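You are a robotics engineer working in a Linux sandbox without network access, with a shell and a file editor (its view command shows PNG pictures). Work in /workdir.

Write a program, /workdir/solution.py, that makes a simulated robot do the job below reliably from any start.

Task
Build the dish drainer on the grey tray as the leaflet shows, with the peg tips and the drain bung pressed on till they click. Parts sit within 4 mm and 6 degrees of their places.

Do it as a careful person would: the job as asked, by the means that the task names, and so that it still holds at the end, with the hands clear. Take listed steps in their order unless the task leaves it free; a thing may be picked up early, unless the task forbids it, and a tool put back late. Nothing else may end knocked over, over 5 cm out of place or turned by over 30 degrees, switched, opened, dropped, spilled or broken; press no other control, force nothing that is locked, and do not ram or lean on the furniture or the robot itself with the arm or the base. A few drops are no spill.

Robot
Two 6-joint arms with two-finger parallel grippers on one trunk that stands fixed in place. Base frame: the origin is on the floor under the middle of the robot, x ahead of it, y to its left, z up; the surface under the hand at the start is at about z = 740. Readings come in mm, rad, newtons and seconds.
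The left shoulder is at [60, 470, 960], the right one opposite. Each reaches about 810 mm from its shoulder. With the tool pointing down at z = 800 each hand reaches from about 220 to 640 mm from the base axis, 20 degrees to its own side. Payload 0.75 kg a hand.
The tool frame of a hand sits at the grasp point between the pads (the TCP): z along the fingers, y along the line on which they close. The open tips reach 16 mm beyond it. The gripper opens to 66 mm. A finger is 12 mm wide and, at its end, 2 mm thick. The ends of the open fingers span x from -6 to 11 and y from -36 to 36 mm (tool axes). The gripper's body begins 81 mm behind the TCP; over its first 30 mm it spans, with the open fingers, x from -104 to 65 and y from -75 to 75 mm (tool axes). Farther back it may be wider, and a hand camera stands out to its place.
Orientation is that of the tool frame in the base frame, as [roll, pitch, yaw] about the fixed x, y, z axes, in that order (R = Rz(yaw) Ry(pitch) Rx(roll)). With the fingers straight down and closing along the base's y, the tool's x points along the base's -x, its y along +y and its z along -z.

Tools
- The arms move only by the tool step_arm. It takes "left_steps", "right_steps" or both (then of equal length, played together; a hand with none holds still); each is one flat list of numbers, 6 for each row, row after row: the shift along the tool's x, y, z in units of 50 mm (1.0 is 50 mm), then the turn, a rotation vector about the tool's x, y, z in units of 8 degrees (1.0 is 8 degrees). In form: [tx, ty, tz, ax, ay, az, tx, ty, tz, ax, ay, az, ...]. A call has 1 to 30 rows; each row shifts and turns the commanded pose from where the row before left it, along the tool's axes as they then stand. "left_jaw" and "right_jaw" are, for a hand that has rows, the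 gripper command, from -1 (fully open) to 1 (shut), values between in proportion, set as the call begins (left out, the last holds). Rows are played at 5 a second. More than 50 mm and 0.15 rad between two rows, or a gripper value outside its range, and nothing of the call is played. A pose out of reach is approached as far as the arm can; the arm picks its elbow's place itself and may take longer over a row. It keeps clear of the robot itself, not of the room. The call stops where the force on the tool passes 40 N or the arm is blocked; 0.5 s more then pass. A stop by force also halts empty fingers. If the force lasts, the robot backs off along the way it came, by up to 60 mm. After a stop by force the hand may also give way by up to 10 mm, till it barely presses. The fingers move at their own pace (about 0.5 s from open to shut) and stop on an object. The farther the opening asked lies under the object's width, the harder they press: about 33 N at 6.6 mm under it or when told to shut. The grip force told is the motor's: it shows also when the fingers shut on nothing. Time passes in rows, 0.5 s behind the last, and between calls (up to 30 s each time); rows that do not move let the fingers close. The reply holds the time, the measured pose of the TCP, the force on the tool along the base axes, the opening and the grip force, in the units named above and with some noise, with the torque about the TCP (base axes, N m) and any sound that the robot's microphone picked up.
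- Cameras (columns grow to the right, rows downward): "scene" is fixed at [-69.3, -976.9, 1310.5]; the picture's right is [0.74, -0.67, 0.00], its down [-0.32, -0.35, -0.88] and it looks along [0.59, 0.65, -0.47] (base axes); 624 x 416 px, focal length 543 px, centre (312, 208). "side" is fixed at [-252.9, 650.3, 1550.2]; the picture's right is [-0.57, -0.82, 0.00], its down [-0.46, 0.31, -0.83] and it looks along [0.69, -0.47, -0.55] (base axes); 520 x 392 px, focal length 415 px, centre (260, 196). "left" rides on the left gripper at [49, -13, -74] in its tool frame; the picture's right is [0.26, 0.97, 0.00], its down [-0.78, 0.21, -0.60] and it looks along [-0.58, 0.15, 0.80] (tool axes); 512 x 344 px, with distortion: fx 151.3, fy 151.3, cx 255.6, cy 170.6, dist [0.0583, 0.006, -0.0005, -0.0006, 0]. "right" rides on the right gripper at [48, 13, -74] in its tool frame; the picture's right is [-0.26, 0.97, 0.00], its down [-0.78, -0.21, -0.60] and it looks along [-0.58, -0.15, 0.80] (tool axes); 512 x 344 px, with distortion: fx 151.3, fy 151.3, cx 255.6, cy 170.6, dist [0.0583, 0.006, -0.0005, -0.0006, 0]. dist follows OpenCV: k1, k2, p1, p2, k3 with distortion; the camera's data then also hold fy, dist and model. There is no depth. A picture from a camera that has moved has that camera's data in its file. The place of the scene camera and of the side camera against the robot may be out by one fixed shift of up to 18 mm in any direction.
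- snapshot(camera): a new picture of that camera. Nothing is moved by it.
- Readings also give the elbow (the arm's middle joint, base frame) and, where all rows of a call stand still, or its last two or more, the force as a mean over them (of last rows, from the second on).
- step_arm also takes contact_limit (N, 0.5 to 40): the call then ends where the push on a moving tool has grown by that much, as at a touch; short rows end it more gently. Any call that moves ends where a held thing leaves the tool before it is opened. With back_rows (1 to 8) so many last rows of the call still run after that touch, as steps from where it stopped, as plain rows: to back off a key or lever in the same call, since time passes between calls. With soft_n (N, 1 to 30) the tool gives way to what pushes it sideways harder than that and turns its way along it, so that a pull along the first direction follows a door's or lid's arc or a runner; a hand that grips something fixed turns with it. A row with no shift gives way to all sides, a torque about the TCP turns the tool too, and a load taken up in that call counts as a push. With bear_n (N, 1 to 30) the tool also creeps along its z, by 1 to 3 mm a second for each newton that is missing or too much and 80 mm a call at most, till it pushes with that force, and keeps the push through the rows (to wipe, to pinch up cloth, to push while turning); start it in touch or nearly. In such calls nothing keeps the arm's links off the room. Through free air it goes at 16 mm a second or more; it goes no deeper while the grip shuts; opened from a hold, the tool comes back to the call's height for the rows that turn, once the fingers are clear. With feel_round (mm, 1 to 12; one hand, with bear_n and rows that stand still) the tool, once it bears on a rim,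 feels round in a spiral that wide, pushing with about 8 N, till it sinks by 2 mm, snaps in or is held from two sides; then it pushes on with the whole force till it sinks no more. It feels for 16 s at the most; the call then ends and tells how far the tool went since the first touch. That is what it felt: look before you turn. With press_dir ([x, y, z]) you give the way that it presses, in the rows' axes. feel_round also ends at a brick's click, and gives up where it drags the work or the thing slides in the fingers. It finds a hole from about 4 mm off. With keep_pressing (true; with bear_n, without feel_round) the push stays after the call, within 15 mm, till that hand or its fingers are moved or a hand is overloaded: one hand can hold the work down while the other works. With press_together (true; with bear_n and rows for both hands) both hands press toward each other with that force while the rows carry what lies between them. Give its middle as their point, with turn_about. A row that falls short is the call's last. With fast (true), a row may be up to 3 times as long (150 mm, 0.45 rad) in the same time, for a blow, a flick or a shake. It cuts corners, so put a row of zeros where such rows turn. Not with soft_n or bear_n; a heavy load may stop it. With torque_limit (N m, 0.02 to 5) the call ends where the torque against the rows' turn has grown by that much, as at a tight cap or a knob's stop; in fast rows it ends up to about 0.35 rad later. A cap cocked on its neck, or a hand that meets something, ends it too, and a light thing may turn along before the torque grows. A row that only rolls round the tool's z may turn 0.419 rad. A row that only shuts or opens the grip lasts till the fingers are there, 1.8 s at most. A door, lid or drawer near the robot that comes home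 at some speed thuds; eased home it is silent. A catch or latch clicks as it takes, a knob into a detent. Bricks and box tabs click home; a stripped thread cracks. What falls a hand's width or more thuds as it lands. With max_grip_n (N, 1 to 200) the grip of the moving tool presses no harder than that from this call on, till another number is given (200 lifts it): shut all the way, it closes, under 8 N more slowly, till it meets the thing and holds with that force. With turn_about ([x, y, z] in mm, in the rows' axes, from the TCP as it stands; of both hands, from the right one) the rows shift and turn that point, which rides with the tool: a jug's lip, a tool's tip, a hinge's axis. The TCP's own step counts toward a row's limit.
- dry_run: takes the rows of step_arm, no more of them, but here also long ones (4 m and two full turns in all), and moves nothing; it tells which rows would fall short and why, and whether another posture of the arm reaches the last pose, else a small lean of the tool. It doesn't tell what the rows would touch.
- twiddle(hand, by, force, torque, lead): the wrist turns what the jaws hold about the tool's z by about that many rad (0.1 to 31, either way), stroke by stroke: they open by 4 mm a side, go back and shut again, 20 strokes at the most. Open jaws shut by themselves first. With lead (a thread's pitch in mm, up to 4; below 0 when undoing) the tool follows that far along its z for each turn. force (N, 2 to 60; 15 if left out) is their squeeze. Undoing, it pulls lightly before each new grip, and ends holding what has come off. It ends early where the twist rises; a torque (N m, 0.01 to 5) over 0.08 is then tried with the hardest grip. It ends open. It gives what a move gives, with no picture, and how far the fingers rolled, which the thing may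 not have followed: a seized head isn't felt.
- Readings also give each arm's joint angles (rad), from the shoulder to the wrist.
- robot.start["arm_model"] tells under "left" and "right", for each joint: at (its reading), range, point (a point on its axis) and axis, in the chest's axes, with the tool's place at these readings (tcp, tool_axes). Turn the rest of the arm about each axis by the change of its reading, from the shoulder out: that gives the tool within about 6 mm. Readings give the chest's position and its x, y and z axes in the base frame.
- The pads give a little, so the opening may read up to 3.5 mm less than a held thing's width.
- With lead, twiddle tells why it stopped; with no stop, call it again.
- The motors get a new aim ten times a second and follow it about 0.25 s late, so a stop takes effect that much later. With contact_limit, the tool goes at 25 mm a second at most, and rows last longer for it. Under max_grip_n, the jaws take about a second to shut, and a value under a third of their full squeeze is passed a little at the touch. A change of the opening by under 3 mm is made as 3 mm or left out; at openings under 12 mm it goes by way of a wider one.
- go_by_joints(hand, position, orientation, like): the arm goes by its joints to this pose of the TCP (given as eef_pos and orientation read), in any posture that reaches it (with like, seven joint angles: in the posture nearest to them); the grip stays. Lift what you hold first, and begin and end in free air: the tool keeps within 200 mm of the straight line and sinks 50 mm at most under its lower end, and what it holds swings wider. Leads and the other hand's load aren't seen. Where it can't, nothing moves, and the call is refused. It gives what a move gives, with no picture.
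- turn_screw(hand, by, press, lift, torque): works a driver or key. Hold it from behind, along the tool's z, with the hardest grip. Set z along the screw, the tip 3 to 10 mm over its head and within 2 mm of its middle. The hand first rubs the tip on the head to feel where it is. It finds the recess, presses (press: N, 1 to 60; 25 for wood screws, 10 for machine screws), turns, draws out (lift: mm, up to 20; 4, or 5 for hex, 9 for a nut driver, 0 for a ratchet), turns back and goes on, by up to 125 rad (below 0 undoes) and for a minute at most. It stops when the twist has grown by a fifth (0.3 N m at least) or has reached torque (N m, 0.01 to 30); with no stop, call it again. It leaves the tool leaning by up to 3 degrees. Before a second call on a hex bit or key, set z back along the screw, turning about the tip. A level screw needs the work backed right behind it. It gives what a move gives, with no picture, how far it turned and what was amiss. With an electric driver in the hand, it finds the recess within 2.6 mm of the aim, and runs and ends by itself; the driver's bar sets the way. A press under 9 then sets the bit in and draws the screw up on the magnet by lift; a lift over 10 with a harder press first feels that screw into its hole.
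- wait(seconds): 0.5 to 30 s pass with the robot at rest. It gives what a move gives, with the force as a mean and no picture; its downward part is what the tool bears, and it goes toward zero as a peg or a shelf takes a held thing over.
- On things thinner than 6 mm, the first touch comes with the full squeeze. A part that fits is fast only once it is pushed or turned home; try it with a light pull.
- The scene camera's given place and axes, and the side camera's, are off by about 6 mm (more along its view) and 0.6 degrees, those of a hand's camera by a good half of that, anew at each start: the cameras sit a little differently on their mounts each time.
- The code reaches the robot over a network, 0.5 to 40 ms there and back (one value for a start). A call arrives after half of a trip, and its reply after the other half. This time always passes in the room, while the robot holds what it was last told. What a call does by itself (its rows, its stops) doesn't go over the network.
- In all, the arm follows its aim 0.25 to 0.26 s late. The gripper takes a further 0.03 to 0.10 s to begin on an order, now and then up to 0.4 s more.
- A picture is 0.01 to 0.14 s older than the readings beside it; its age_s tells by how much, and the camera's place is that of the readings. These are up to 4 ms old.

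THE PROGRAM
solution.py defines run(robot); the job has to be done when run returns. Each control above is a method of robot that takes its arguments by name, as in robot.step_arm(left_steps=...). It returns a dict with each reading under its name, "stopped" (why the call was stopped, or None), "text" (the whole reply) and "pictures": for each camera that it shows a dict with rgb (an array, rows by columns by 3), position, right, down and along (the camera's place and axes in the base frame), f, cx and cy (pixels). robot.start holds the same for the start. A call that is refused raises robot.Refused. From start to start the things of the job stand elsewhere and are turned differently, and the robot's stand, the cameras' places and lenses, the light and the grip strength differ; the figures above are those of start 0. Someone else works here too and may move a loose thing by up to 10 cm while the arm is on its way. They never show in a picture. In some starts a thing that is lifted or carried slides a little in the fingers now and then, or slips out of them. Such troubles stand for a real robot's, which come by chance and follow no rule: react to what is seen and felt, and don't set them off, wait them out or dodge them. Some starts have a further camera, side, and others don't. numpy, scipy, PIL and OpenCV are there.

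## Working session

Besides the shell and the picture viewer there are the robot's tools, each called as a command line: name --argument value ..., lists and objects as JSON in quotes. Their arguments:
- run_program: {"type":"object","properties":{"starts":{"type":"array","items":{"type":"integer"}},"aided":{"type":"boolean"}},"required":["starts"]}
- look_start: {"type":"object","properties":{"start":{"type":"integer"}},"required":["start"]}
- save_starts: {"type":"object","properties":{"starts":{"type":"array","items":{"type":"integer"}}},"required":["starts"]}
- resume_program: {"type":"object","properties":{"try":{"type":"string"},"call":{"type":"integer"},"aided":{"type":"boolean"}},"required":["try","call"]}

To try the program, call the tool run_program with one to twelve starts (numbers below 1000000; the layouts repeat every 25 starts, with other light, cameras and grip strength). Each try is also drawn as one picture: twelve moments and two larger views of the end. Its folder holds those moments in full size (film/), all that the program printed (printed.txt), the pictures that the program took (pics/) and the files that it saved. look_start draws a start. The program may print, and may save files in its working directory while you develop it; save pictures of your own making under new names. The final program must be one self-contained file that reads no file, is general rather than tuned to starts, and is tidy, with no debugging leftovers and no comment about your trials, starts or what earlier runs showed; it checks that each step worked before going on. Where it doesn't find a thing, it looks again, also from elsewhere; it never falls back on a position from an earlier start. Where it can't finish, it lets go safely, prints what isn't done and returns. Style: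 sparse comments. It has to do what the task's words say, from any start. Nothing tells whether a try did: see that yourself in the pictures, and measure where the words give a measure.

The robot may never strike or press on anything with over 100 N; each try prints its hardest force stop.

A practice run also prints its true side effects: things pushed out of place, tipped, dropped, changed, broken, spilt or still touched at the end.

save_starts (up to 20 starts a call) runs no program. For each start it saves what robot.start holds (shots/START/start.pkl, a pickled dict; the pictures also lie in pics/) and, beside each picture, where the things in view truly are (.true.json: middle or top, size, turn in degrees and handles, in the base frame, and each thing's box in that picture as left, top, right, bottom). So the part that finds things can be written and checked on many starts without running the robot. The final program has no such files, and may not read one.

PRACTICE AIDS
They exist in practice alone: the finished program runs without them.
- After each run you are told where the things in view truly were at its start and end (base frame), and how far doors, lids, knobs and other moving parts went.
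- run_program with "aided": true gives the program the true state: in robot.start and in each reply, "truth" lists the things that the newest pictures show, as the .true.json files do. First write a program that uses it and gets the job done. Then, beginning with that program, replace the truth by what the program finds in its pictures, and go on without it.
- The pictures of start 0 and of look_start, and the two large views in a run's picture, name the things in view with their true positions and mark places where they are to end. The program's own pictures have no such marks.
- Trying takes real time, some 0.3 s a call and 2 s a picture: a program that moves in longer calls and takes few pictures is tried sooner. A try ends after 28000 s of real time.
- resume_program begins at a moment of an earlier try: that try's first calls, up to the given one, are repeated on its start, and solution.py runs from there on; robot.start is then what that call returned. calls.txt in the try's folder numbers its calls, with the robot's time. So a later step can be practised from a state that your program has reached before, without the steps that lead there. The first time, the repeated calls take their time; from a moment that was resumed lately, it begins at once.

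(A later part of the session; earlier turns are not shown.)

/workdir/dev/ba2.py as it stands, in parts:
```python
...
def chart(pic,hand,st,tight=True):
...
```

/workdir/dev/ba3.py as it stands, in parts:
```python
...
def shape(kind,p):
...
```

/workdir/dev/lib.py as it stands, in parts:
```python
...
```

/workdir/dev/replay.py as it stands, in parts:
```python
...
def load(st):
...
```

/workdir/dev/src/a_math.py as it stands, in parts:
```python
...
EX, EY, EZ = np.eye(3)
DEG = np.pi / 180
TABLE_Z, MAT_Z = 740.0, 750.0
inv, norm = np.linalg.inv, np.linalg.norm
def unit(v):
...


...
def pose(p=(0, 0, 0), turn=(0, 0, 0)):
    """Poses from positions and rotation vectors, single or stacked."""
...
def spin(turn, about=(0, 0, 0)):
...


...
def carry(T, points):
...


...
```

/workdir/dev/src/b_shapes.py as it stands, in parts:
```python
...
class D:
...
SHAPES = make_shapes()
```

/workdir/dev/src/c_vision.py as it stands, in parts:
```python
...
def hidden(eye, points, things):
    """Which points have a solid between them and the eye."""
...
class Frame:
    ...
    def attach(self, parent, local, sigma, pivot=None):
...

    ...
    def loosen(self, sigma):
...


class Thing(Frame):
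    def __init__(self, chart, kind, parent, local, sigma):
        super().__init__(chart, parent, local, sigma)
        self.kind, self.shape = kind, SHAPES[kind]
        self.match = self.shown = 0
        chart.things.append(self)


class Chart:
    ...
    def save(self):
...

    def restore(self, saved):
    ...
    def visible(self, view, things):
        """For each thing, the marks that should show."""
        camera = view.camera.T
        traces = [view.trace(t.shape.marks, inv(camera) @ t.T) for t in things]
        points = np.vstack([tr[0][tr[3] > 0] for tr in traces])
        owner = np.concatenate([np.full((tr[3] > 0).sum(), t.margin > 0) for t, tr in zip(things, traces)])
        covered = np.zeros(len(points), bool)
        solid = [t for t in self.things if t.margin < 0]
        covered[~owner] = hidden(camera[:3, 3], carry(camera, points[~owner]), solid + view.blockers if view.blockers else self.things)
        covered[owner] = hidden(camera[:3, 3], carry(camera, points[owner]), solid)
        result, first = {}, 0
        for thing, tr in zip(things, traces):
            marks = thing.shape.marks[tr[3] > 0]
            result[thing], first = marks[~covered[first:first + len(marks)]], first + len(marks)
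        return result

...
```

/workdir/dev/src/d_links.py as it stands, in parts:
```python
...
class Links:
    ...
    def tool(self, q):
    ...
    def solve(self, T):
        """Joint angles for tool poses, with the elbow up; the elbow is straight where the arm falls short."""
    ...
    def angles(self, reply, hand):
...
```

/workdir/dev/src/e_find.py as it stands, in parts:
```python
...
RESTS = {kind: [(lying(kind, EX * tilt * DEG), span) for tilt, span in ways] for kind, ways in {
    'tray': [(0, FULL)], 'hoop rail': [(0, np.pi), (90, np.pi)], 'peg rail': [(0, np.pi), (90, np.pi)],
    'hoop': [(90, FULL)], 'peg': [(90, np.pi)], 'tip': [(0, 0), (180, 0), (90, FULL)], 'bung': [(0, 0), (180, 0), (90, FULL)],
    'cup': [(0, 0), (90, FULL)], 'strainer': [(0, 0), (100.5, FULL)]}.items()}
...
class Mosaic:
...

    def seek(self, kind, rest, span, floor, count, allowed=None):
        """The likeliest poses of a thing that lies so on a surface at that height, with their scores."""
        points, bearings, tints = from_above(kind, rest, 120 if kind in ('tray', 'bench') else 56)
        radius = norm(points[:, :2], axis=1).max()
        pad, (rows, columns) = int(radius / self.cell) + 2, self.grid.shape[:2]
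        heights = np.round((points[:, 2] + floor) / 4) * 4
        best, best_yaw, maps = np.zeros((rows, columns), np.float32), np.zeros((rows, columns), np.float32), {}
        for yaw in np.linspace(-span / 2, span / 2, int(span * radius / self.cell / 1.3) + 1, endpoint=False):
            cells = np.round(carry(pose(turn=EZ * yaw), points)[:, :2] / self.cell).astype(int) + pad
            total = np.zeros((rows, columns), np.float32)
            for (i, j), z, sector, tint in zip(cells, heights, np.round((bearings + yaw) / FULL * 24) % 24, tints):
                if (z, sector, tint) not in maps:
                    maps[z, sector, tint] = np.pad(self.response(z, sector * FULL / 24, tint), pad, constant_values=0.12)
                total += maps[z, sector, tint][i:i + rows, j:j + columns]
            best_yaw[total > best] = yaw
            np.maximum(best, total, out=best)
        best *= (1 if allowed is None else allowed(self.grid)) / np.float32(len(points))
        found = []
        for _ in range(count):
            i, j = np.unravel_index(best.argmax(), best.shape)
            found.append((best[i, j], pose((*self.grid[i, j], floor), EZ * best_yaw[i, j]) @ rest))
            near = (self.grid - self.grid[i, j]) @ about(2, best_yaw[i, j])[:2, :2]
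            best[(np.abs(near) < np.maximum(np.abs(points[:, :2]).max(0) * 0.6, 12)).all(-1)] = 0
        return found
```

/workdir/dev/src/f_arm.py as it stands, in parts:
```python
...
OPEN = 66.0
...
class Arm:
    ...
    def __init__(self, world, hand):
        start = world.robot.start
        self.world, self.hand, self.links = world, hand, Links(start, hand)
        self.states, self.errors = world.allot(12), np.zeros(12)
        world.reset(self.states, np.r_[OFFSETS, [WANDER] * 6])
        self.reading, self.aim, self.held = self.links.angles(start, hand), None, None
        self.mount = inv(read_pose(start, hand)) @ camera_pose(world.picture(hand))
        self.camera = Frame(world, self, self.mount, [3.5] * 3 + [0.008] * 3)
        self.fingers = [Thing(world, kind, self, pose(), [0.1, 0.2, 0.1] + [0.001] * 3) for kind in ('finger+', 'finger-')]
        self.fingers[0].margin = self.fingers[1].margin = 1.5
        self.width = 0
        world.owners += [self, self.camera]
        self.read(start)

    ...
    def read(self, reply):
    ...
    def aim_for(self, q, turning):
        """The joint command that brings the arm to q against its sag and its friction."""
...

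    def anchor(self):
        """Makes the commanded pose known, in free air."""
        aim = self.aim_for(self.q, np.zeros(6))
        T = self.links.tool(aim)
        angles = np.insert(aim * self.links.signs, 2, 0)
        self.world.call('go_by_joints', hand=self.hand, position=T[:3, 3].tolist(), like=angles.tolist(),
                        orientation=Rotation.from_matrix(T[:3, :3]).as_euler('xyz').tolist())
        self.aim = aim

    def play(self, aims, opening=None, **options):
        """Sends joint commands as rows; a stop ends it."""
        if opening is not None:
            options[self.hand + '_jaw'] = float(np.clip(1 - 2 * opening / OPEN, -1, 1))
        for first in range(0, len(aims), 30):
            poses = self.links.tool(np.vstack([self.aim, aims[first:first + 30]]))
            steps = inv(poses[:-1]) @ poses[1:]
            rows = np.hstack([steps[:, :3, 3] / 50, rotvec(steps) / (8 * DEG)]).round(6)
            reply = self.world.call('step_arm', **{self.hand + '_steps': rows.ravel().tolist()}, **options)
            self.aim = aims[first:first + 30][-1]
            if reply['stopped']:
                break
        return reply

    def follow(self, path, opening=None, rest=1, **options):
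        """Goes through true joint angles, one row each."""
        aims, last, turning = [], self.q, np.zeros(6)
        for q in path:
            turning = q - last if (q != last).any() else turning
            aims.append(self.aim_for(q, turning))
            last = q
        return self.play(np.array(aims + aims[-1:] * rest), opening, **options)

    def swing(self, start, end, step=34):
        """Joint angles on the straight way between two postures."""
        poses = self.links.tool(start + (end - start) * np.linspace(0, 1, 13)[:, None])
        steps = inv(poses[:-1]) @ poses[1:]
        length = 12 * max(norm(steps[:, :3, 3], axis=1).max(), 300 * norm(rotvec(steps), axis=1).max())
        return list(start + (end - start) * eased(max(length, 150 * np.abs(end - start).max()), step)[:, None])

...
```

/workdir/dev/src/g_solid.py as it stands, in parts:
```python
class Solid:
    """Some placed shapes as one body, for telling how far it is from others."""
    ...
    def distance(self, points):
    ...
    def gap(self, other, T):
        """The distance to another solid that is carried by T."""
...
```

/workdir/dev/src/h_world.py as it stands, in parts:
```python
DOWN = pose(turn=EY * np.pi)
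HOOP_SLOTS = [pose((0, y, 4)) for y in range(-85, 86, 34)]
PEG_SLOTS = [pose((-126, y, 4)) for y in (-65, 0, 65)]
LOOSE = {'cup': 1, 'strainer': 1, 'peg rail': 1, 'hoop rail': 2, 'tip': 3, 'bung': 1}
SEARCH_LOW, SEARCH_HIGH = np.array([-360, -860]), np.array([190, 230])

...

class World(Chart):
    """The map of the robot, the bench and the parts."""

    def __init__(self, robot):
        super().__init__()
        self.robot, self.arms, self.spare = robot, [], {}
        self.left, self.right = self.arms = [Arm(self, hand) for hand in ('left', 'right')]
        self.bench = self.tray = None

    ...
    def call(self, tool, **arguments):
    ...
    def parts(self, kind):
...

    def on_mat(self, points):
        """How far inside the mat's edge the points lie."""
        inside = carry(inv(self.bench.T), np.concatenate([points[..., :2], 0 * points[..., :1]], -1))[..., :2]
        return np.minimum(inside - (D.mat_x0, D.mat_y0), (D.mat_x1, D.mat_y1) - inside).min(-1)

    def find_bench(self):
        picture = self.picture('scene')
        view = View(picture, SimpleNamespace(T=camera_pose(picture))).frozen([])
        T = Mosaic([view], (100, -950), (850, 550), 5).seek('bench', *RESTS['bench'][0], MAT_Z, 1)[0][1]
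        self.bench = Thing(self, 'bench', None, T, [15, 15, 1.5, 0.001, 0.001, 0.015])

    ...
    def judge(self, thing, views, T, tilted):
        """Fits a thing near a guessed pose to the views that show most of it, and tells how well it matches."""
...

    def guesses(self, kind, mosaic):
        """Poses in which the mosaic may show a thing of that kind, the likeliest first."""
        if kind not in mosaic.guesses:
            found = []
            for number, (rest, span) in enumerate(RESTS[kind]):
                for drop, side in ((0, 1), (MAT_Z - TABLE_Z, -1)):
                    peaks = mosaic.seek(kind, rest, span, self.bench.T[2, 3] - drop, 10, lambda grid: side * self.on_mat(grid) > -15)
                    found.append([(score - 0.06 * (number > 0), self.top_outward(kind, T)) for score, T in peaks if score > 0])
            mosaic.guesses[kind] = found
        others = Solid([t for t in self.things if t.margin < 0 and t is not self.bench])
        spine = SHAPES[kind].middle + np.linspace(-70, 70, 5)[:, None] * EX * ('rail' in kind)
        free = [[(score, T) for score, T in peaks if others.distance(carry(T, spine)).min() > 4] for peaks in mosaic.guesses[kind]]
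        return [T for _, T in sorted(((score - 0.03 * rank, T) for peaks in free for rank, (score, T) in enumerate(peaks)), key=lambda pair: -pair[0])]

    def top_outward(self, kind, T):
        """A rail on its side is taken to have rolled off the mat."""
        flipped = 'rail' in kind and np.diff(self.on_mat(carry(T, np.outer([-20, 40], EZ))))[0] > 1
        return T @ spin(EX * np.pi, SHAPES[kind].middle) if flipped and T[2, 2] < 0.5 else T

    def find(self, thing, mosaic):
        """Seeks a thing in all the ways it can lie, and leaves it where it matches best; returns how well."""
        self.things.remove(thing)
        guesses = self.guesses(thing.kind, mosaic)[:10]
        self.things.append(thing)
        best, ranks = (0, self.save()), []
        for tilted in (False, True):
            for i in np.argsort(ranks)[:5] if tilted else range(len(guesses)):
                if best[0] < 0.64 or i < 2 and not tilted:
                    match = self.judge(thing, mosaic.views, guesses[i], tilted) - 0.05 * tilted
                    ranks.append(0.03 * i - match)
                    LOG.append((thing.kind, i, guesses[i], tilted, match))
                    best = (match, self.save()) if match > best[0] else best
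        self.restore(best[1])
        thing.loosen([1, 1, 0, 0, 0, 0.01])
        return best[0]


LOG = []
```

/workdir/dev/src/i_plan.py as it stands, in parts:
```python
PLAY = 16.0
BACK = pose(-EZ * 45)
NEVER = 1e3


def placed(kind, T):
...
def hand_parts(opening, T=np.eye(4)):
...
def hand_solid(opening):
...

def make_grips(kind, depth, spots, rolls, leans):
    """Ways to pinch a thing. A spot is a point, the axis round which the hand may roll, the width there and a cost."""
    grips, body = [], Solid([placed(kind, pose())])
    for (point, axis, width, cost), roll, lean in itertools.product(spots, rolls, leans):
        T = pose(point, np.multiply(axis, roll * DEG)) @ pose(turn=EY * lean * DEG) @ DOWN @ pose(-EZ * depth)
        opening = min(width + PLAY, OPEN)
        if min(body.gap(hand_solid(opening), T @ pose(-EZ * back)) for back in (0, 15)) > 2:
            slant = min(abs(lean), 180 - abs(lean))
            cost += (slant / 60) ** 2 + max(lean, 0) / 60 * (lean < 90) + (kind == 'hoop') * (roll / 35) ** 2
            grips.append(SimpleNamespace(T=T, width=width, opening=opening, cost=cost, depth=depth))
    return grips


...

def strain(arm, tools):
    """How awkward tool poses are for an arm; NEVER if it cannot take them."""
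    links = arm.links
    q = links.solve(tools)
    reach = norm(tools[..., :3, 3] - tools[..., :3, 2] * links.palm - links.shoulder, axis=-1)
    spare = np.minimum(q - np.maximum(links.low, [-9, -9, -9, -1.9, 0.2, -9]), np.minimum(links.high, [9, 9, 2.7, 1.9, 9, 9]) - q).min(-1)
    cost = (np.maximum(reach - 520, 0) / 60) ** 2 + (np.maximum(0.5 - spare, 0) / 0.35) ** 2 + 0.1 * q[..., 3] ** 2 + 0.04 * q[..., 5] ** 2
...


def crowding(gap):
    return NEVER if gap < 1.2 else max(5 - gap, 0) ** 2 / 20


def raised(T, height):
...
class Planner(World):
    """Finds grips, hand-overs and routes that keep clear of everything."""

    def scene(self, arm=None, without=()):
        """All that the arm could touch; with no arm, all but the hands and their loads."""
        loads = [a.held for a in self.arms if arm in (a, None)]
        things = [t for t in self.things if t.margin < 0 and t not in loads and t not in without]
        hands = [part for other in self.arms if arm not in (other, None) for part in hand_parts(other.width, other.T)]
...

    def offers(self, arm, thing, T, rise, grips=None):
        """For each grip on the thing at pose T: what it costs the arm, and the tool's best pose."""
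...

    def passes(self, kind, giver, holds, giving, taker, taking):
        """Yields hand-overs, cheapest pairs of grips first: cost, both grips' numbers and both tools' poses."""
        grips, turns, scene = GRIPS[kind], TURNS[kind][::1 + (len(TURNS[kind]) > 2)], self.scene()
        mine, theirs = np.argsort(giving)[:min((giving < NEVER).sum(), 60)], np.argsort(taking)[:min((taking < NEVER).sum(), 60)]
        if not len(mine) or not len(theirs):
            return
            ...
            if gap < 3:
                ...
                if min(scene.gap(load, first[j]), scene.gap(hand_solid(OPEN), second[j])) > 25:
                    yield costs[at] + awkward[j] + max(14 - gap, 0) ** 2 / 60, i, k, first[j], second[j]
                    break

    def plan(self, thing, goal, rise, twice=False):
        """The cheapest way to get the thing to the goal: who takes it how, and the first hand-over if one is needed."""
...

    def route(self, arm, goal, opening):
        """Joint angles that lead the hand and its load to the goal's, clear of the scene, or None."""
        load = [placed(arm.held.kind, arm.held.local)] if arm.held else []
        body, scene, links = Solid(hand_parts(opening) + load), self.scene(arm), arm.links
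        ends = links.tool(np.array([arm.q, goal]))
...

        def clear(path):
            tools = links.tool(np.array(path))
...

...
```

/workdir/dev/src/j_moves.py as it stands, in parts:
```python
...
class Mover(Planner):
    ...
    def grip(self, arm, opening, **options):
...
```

```bash
cd /workdir && df -h . | tail -1; du -sh runs/007_start0 runs/008_start0; python - <<'E'
p='dev/src/h_world.py'; s=open(p).read()
a=s.index("    def guesses"); 
s=s[:a]+'''    def guesses(self, kind, mosaic):
        """Poses in which the mosaic may show a thing of that kind, the likeliest first, with a doubt for each."""
        if kind not in mosaic.guesses:
            mosaic.guesses[kind] = [
                [(score, 0.07 * (number > 0) + 0.03 * (height > 0), self.top_outward(kind, T))
                 for score, T in mosaic.seek(kind, rest, span, self.bench.T[2, 3] + height, 10, allowed) if score > 0]
                for number, (rest, span) in enumerate(RESTS[kind]) for height, allowed in self.floors(kind, mosaic.grid)]
        others = Solid([t for t in self.things if t.margin < 0 and t is not self.bench and not t.lost])
        spine = SHAPES[kind].middle + np.linspace(-70, 70, 5)[:, None] * EX * ('rail' in kind) + EZ * 86 * (kind == 'hoop') / 2
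        ranked = []
        for peaks in mosaic.guesses[kind]:
            free = [peak for peak in peaks if others.distance(carry(peak[2], spine)).min() > 2]
            ranked += [(0.03 * rank + doubt * (1 + ('rail' in kind)) - score, doubt, T) for rank, (score, doubt, T) in enumerate(free)]
        return [entry[1:] for entry in sorted(ranked, key=lambda entry: entry[0])]

    def floors(self, kind, grid):
        """The heights at which things can lie, and where."""
        floors = [(0, self.on_mat(grid) > -15), (TABLE_Z - MAT_Z, self.on_mat(grid) < 15)]
        if kind in self.handled:
            on_tray = inside(self.tray.T, grid, (-160, -110), (160, 110)) > 0
            floors += [(5, on_tray), (22, inside(self.bench.T, grid, (D.ho_x0, -D.ho_y), (D.ho_x1, D.ho_y)) > 0), (27, on_tray)]
        return [(height, allowed) for height, allowed in floors if allowed.any()]

    def top_outward(self, kind, T):
        """A rail on its side is taken to have rolled off the mat."""
        flipped = 'rail' in kind and np.diff(self.on_mat(carry(T, np.outer([-20, 40], EZ))))[0] > 1
        return T @ spin(EX * np.pi, SHAPES[kind].middle) if flipped and T[2, 2] < 0.5 else T

    def find(self, thing, mosaic):
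        """Seeks a lost thing in all the ways it can lie, and leaves it where it matches best; returns how well."""
        guesses = self.guesses(thing.kind, mosaic)[:10]
        best, ranks = (0, self.save()), []
        for tilted in (False, True):
            for i in np.argsort(ranks)[:5] if tilted else range(len(guesses)):
                if best[0] < 0.9 * USUAL[thing.kind] or i < 3 and not tilted:
                    doubt, T = guesses[i]
                    match = self.judge(thing, mosaic.views, T, tilted) - 0.05 * tilted - doubt
                    ranks.append(0.03 * i - match)
                    best = (match, self.save()) if match > best[0] else best
        self.restore(best[1])
        thing.loosen([1, 1, 0, 0, 0, 0.01])
        return best[0] / USUAL[thing.kind]
'''
s=s.replace('''        """How far inside the mat's edge the points lie."""
        inside = carry(inv(self.bench.T), np.concatenate([points[..., :2], 0 * points[..., :1]], -1))[..., :2]
        return np.minimum(inside - (D.mat_x0, D.mat_y0), (D.mat_x1, D.mat_y1) - inside).min(-1)
''','''        return inside(self.bench.T, points, (D.mat_x0, D.mat_y0), (D.mat_x1, D.mat_y1))
''')
s=s.replace('''class World(Chart):''','''def inside(T, points, low, high):
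    """How far inside a rectangle of a level frame the points lie."""
    local = (points[..., :2] - T[:2, 3]) @ T[:2, :2]
    return np.minimum(local - low, high - local).min(-1)


class World(Chart):''')
s=s.replace("self.robot, self.arms, self.spare = robot, [], {}","self.robot, self.arms, self.handled = robot, [], set()")
s=s.replace("pose((0, y, 4))","pose((0, y, 4))").replace("SEARCH_LOW, SEARCH_HIGH","""USUAL = {'bench': 0.75, 'tray': 0.62, 'hoop rail': 0.75, 'peg rail': 0.75, 'hoop': 0.52, 'peg': 0.58,
         'tip': 0.66, 'bung': 0.55, 'cup': 0.68, 'strainer': 0.56}
SEARCH_LOW, SEARCH_HIGH""",1)
s=s.replace('''    def on_mat(self''','''    def family(self, things):
        """The things and all that rests on them."""
        carried = [t for t in self.things if t.parent in things]
        return list(things) + self.family(carried) if carried else list(things)

    def on_mat(self''')
s=s.replace("Thing(self, 'bench', None, T, [15, 15, 1.5, 0.001, 0.001, 0.015])","Thing(self, 'bench', None, T, [15, 15, 1, 0.0005, 0.0005, 0.015])")
open(p,'w').write(s)

p='dev/src/e_find.py'; s=open(p).read()
s=s.replace("count, allowed=None)","count, allowed=1)").replace("(1 if allowed is None else allowed(self.grid)) / np.float32(len(points))","allowed / np.float32(len(points))")
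open(p,'w').write(s)

p='dev/src/c_vision.py'; s=open(p).read()
s=s.replace("        self.match = self.shown = 0\n        chart.things","        self.match = self.shown = 0\n        self.lost = False\n        chart.things")
s=s.replace("solid = [t for t in self.things if t.margin < 0]","solid = [t for t in self.things if t.margin < 0 and (t in things or not t.lost)]")
s=s.replace("solid + view.blockers if view.blockers else self.things)","solid + (view.blockers or [t for t in self.things if t.margin > 0]))")
open(p,'w').write(s)

p='dev/src/f_arm.py'; s=open(p).read()
a=s.index("    def anchor"); b=s.index("    def play")
s=s[:a]+'''    def jump(self, aim):
        """Sets the joint command outright, for short moves that have to be exact."""
        T = self.links.tool(aim)
        try:
            reply = self.world.call('go_by_joints', hand=self.hand, position=T[:3, 3].tolist(),
                                    orientation=Rotation.from_matrix(T[:3, :3]).as_euler('xyz').tolist(),
                                    like=np.insert(aim * self.links.signs, 2, 0).tolist())
        except self.world.robot.Refused:
            return self.play(np.linspace(self.aim, aim, 4)[[1, 2, 3, 3]])
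        self.aim = aim
        return reply

    def anchor(self):
        """Makes the command known again, and lets the arm rest where it is."""
        self.jump(self.aim_for(self.q, np.zeros(6)))

    def settle(self, T, back):
        """Comes to a pose from a little way back, so that every joint ends turning one known way, and learns the miss."""
        q = self.links.solve(T)
        ahead = q - self.links.solve(pose(back) @ T)
        self.turning = np.where(ahead < 0, -1.0, 1.0)
        self.jump(self.aim_for(q - self.turning * np.maximum(np.abs(ahead), 0.003), -self.turning))
        self.advance(T)
        self.trim = np.clip(self.trim + q - self.q, -0.015, 0.015)

    def advance(self, T, extra=0):
        """Goes on the way it settled."""
        return self.jump(self.aim_for(self.links.solve(T), self.turning) + self.trim + extra)

'''+s[b:]
s=s.replace("""        aims, last, turning = [], self.q, np.zeros(6)
""","""        aims, last, turning, self.trim = [], self.q, np.zeros(6), np.zeros(6)
""")
s=s.replace("""        self.reading, self.aim, self.held = self.links.angles(start, hand), None, None
""","""        self.aim = self.reading = self.links.angles(start, hand)
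        self.held, self.grip, self.turning, self.trim = None, None, np.zeros(6), np.zeros(6)
""")
s=s.replace('''    def swing(self''','''    def nearest(self, T):
        """Joint angles for the pose, or for one near it that is within easy reach."""
        way = T[:3, 3] - T[:3, 2] * self.links.palm - self.links.shoulder
        q = self.links.solve(pose(-unit(way) * max(norm(way) - 585, 0)) @ T)
        q[4] = max(q[4], 0.3)
        return q

    def swing(self''')
open(p,'w').write(s)

p='dev/src/i_plan.py'; s=open(p).read()
s=s.replace("PLAY = 16.0","PLAY = 13.0")
a=s.index("def make_grips"); b=s.index("TURNS =")
s=s[:a]+'''def blindness(kind, T, width):
    """The share of a held thing's foot that the hand camera cannot see."""
    marks, eye = SHAPES[kind].marks, np.array([48.0, 0, -74])
    foot = carry(inv(T), marks[marks[:, 2] < 12, :3])
    fingers = [SimpleNamespace(margin=2, **vars(part)) for part in hand_parts(width)[1:]]
    return np.mean(hidden(eye, foot, fingers) | ((foot - eye) @ (1, 0, -0.14) > 0))


def make_grips(kind, depth, spots, rolls, leans):
    """Ways to pinch a thing. A spot is a point, the axis round which the hand may roll, the width there and a cost."""
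    grips, body = [], Solid([placed(kind, pose())])
    for (point, axis, width, cost), roll, lean in itertools.product(spots, rolls, leans):
        T = pose(point, np.multiply(axis, roll * DEG)) @ pose(turn=EY * lean * DEG) @ DOWN @ pose(-EZ * depth)
        opening = min(width + PLAY, OPEN)
        if min(body.gap(hand_solid(opening), T @ pose(-EZ * back)) for back in (0, 15)) > 1.5:
            slant = min(abs(lean), 180 - abs(lean))
            cost += (slant / 60) ** 2 + max(lean, 0) / 60 * (lean < 90) + (kind == 'hoop') * (roll / 35) ** 2
            blind = 0 if 'rail' in kind else 8 * blindness(kind, T, width)
            grips.append(SimpleNamespace(T=T, width=width, opening=opening, cost=cost, depth=depth, blind=blind))
    return grips


def round_grips(kind, depth, *spots):
    return make_grips(kind, depth, [(EZ * z, EX, width, cost) for z, width, cost in spots], [0], range(-165, 181, 15))


def rail_grips(kind, width, height):
    return [grip for depth, cost in ((9, 0), (13, 1)) for grip in make_grips(
        kind, depth, [((x, 0, height / 2), EX, width, cost + (x / 45) ** 2) for x in (0, -30, 30, -60, 60)],
        (0, 90, 180, 270), range(-45, 46, 15))]


HOOP_SPOTS = [((0, 0, 88), EX, 6, 0)] + [spot for side in (1, -1) for spot in (
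    ((18 * side, 0, 88), EX, 6, 0.3), ((41.2 * side, 0, 81.2), unit(EX - EZ * side), 6, 1.0), ((48 * side, 0, 52), EZ, 6, 1.5))]
GRIPS = {'hoop rail': rail_grips('hoop rail', 22, 22), 'peg rail': rail_grips('peg rail', 26, 24),
         'hoop': make_grips('hoop', 7, HOOP_SPOTS, (0, -20, 20, -40, 40, -60, 60), range(-75, 76, 15)),
         'peg': round_grips('peg', 9, (102, 12, 0.8), (72, 12, 0.4), (44, 12, 0)),
         'tip': round_grips('tip', 11, (8, 20, 0), (11, 20, 0.6)), 'bung': round_grips('bung', 11.5, (17.5, 12, 0), (7, 24, 3)),
         'cup': round_grips('cup', 8, (56, 56, 0), (40, 56, 0.3)), 'strainer': round_grips('strainer', 11, (84, 16, 0))}
'''+s[b:]
s=s.replace("if t.margin < 0 and t not in loads and t not in without]","if t.margin < 0 and t not in loads and t not in without and not t.lost]")
a=s.index("    def plan(self"); b=s.index("    def route")
s=s[:a]+'''    def setting(self, arm, thing, goal, rise, grips=None):
        """As offers, for a goal at which the thing's foot has to be seen."""
        costs, tools = self.offers(arm, thing, goal, rise, grips)
        return costs + [grip.blind for grip in grips or GRIPS[thing.kind]], tools

    def plan(self, thing, goal, rise):
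        """The cheapest way to get the thing to the goal: who takes it how, and a first hand-over or stop if needed."""
        setting = {arm: self.setting(arm, thing, goal, rise)[0] for arm in self.arms}
        holder = next((arm for arm in self.arms if arm.held is thing), None)
        starts = [SimpleNamespace(arm=holder, grips=[holder.grip], costs=np.zeros(1), tools=[holder.T])] if holder else [
            SimpleNamespace(arm=arm, grips=GRIPS[thing.kind], costs=costs, tools=tools)
            for arm in self.arms for costs, tools in [self.offers(arm, thing, thing.T, 30)] if costs.min() < NEVER]
        best = SimpleNamespace(cost=NEVER)
        for enough, ways in ((0, self.straight), (5, self.passed), (9, self.relayed), (20, self.passed_twice)):
            for start in starts if best.cost > enough else ():
                for cost, i, more in ways(thing, start, goal, rise, setting):
                    if cost < best.cost:
                        best = SimpleNamespace(cost=cost, arm=start.arm, grip=start.grips[i], tool=start.tools[i], **more)
        return best if best.cost < NEVER else None

    def straight(self, thing, start, goal, rise, setting):
        onward = self.setting(start.arm, thing, goal, rise, start.grips)[0] if start.arm.held else setting[start.arm]
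        yield (start.costs + onward).min(), np.argmin(start.costs + onward), {}

    def passed(self, thing, start, goal, rise, setting):
        other = self.other(start.arm)
        if thing.kind not in ('tip', 'bung'):
            for cost, i, passing in itertools.islice(self.passes(thing.kind, start.arm, start.grips, start.costs, setting[other]), 20):
                yield cost + 3, i, dict(passing=passing)

    def passed_twice(self, thing, start, goal, rise, setting):
        own = np.array([grip.cost for grip in GRIPS[thing.kind]])
        if thing.kind not in ('tip', 'bung'):
            for cost, i, passing in itertools.islice(self.passes(thing.kind, start.arm, start.grips, start.costs, own), 12):
                for back in itertools.islice(self.passes(thing.kind, passing.taker, [passing.grip], np.zeros(1), setting[start.arm]), 1):
                    yield cost + back[0] + 6, i, dict(passing=passing)

    def relayed(self, thing, start, goal, rise, setting):
        """Ways that lay the thing down at a free spot, from where either arm goes on."""
        spots = carry(self.bench.T, SPOTS)
        others = Solid([t for t in self.things if t.margin < 0 and t not in (thing, self.bench)])
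        room = others.distance(spots + EZ * 3) - norm(np.ptp(thing.shape.probes[:, :2], axis=0)) / 2
        for taker in self.arms if thing.kind not in ('hoop', 'peg') else ():
            far = np.max([norm(spots - arm.links.shoulder, axis=1) for arm in (start.arm, taker)], 0).clip(480) - room.clip(0, 60)
            for j in np.argsort(np.where(room > 25, far, np.inf))[:3] if setting[taker].min() < NEVER else ():
                bearing = np.arctan2(*(spots[j] - taker.links.shoulder)[1::-1])
                for T in [pose(spots[j], EZ * (bearing + yaw)) @ rest for rest, yaw in STOPS[thing.kind]]:
                    onward = (self.offers(taker, thing, T, 30)[0] + setting[taker]).min()
                    costs = start.costs + self.offers(start.arm, thing, T, 30, start.grips)[0]
                    yield costs.min() + onward + 4, np.argmin(costs), dict(stop=T)

'''+s[b:]
s=s.replace("def passes(self, kind, giver, holds, giving, taker, taking):","def passes(self, kind, giver, holds, giving, taking):")
s=s.replace("cost, both grips' numbers and both tools' poses.","cost, the giver's grip's number, and how the thing is passed.")
s=s.replace("        mine, theirs = np.argsort","        taker = self.other(giver)\n        mine, theirs = np.argsort")
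s=s.replace("yield costs[at] + awkward[j] + max(14 - gap, 0) ** 2 / 60, i, k, first[j], second[j]","passing = SimpleNamespace(taker=taker, grip=grips[k], giving=first[j], taking=second[j])\n                    yield costs[at] + awkward[j] + max(14 - gap, 0) ** 2 / 60, i, passing")
s=s.replace('''    def scene(self''','''    def other(self, arm):
        return self.left if arm is self.right else self.right

    def scene(self''')
s=s.replace('''

def strain''','''SPOTS = np.array([(x, y, 0) for x in range(-215, 40, 35) for y in range(-700, -130, 35)] + [(-87, y, 22) for y in (-70, 0, 70)], float)
STOPS = {kind: [(ways[0][0], yaw) for yaw in ((0, np.pi / 2) if 'rail' in kind else (0,))]
         + [(ways[-1][0], yaw) for yaw in ((-np.pi / 2, np.pi / 2) if kind in ('tip', 'bung') else ())] for kind, ways in RESTS.items()}


def strain''',1)
a=s.index("        def clear(path)"); 
s=s[:a]+'''        def lowest(tools):
            return (carry(tools, body.probes[:, :3])[..., 2] - body.probes[:, 3]).min(-1)

        def clear(path):
            tools = links.tool(np.array(path))
            away = norm(tools[:, :3, 3] - ends[:, None, :3, 3], axis=-1)
            aside = norm(tools[:, :2, 3] - ends[:, None, :2, 3], axis=-1)
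            high = lowest(tools) > np.minimum((lowest(ends)[:, None] + 0.7 * aside - 25).min(0), CRUISE_Z)
            needed = np.minimum((np.array(room)[:, None] + 0.2 * away - 3).min(0), 22)
            return high.all() and all(scene.gap(body, T) > least for T, least in zip(tools, needed))

        def stops(T, q):
            found = [(0, q)]
            for up, back in ((50, 0), (40, 50), (100, 0), (90, 70), (160, 30), (140, 120), (230, 100)):
                via = arm.nearest(raised(T, up) @ pose(-EZ * back))
                if strain(arm, links.tool(via)) < NEVER and clear(arm.swing(q, via, 15)):
                    found.append((up + back, via))
            return found

        if clear(arm.swing(arm.q, goal, 15)):
            return arm.swing(arm.q, goal)
        pairs = itertools.product(stops(ends[0], arm.q), stops(ends[1], goal))
        for (_, a), (_, b) in sorted(pairs, key=lambda pair: pair[0][0] + pair[1][0])[1:]:
            if clear(arm.swing(a, b, 15)):
                return [q for start, end in ((arm.q, a), (a, b), (b, goal)) if start is not end for q in arm.swing(start, end)]
'''
s=s.replace("NEVER = 1e3","NEVER = 1e3\nCRUISE_Z = 850")
s=s.replace('''        load = [placed(arm.held.kind, arm.held.local)] if arm.held else []
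        body, scene, links = Solid(hand_parts(opening) + load), self.scene(arm), arm.links''','''        body, scene, links = loaded(arm, opening), self.scene(arm), arm.links''')
s=s.replace('''def crowding''','''def loaded(arm, opening):
    return Solid(hand_parts(opening) + ([placed(arm.held.kind, arm.held.local)] if arm.held else []))


def crowding''')
open(p,'w').write(s)
E
cat > dev/p1.py <<'E'
import sys; sys.path.insert(0,'/workdir/dev')
from lib import *
import json
NAME={'drainer tray':'tray','cutlery cup':'cup','lift out strainer':'strainer','peg tip':'tip'}
def world(st):
    s=pickle.load(open(f'shots/{st}/start.pkl','rb'))
    class R:
        start=s
        def snapshot(self,camera): return s
    w=Planner(R()); T={}
    for f in glob.glob(f'shots/{st}/pics/*.true.json'):
        d=json.load(open(f)); d=d if isinstance(d,list) else d.get('things',d)
        for t in d: T[(t['name'],tuple(np.round(t['centre'])))]=t
    T=list(T.values()); H=[t for t in T if t['name']=='plate hoop']
    w.bench=Thing(w,'bench',None,pose((*np.mean([t['centre'] for t in H],0)[:2],750),EZ*(H[0]['yaw']+90)*DEG),[1]*6)
    for kind,slots in (('hoop',HOOP_SLOTS),('peg',PEG_SLOTS)):
        for S in slots: Thing(w,kind,w.bench,S,[1]*6)
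    for t in T:
        k=NAME.get(t['name'],t['name'])
        if k in LOOSE or k=='tray':
            R_=pose(t['centre'],EZ*t['yaw']*DEG)@pose(turn=EX*t['tilt']*DEG)
            x=Thing(w,k,None,w.top_outward(k,R_@pose(-SHAPES[k].middle)),[1]*6)
    w.tray=w.parts('tray')[0]
    for p in ((-230,100,0),(-200,20,0))[:3-len(w.parts('tip'))]: Thing(w,'tip',w.bench,pose(p),[1]*6)
    Thing(w,'bung',w.bench,pose((-235,-640,0)),[1]*6)
    return w
def goals(w):
    T=w.tray.T
    for y in (D.hy1,D.hy0): yield 'hoop rail',T@pose((D.hx,y,5))
    yield 'peg rail',T@pose((0,D.py,5))
    for x in range(-85,86,34): yield 'hoop',T@pose((D.hx+x,-28,5),EZ*np.pi/2)
    for x in (-85,0,85): yield 'peg',T@pose((x,D.py,5))
    for x in (-85,0,85): yield 'tip',T@pose((x,D.py,111))
    yield 'bung',T@pose((D.boss_x,D.boss_y,5))
    yield 'cup',T@pose((D.ring_x,D.ring_y,5))
    yield 'strainer',T@pose((D.ring_x,D.ring_y,8))
if __name__=='__main__':
  for st in map(int,sys.argv[1:]):
    w=world(st); done=[]; out=[]; t0=time.time()
    for kind,G in goals(w):
        t=min([t for t in w.parts(kind) if t not in done],key=lambda t:t.T[1,3]); done.append(t)
        p=w.plan(t,G,30)
        out.append(kind[0]+('r' if 'rail' in kind else '')+':'+('--' if p is None else f"{p.arm.hand[0].upper()}{'>' if hasattr(p,'passing') else '_' if hasattr(p,'stop') else ''}{p.cost:.0f}"))
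        t.attach(None,G,[1]*6)
    print(st,*out,f'{time.time()-t0:.0f}s',flush=True)
E
(python dev/p1.py 0 1 10 13 17 > /tmp/a.txt 2>&1 &  python dev/p1.py 18 19 21 23 24 > /tmp/b.txt 2>&1; wait; cat /tmp/a.txt /tmp/b.txt)
```

```text
/dev/vda        252G  2.9G   79G   4% /
59M	runs/007_start0
44M	runs/008_start0
0 hr:R0 hr:R0 pr:R0 h:R4 h:R4 h:R5 h:L>7 h:L>7 h:L>7 p:R0 p:R1 p:R2 t:R2 t:R4 t:R5 b:R4 c:R1 s:R0 12s
1 hr:R0 hr:R0 pr:R1 h:R4 h:R5 h:L>6 h:L>6 h:L>6 h:L>6 p:R1 p:L5 p:L>6 t:L5 t:L_8 t:L_8 b:R6 c:R0 s:R0 20s
10 hr:R0 hr:R>10 pr:R0 h:R4 h:R4 h:R5 h:L>7 h:L>7 h:L>7 p:R0 p:R1 p:R2 t:R2 t:R4 t:R5 b:R4 c:R1 s:R0 15s
13 hr:R>11 hr:R0 pr:R0 h:R5 h:L>6 h:L>6 h:L>6 h:L>6 h:L>6 p:L1 p:L2 p:L>6 t:L3 t:L5 t:L_8 b:R5 c:R0 s:R0 24s
17 hr:R0 hr:R0 pr:R0 h:R4 h:R4 h:R5 h:L>7 h:L>7 h:L>7 p:R0 p:R1 p:R2 t:L_14 t:R4 t:R5 b:R4 c:R2 s:R0 18s
18 hr:R0 hr:R0 pr:R0 h:R3 h:R4 h:R6 h:L>7 h:L>7 h:L>6 p:R0 p:R1 p:R2 t:R4 t:R6 t:L5 b:R4 c:R0 s:R0 11s
19 hr:R1 hr:R0 pr:R4 h:L2 h:L3 h:L3 h:L3 h:L5 h:L5 p:L0 p:L1 p:L2 t:L3 t:L3 t:L5 b:-- c:R2 s:R1 16s
21 hr:R1 hr:-- pr:R2 h:L3 h:L4 h:L5 h:L>6 h:L>6 h:L>7 p:R2 p:R4 p:L>6 t:R5 t:R6 t:L_11 b:R4 c:R0 s:R0 14s
23 hr:R0 hr:R5 pr:R0 h:L>7 h:L>7 h:L>7 h:L>7 h:L>6 h:L>6 p:R3 p:L>6 p:L2 t:R3 t:L_12 t:L5 b:R_29 c:R2 s:R1 15s
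24 hr:R>11 hr:R0 pr:R0 h:R3 h:R4 h:R5 h:L>7 h:L>7 h:L>7 p:R0 p:R1 p:R2 t:R2 t:R3 t:R5 b:R4 c:R0 s:R0 17s
```

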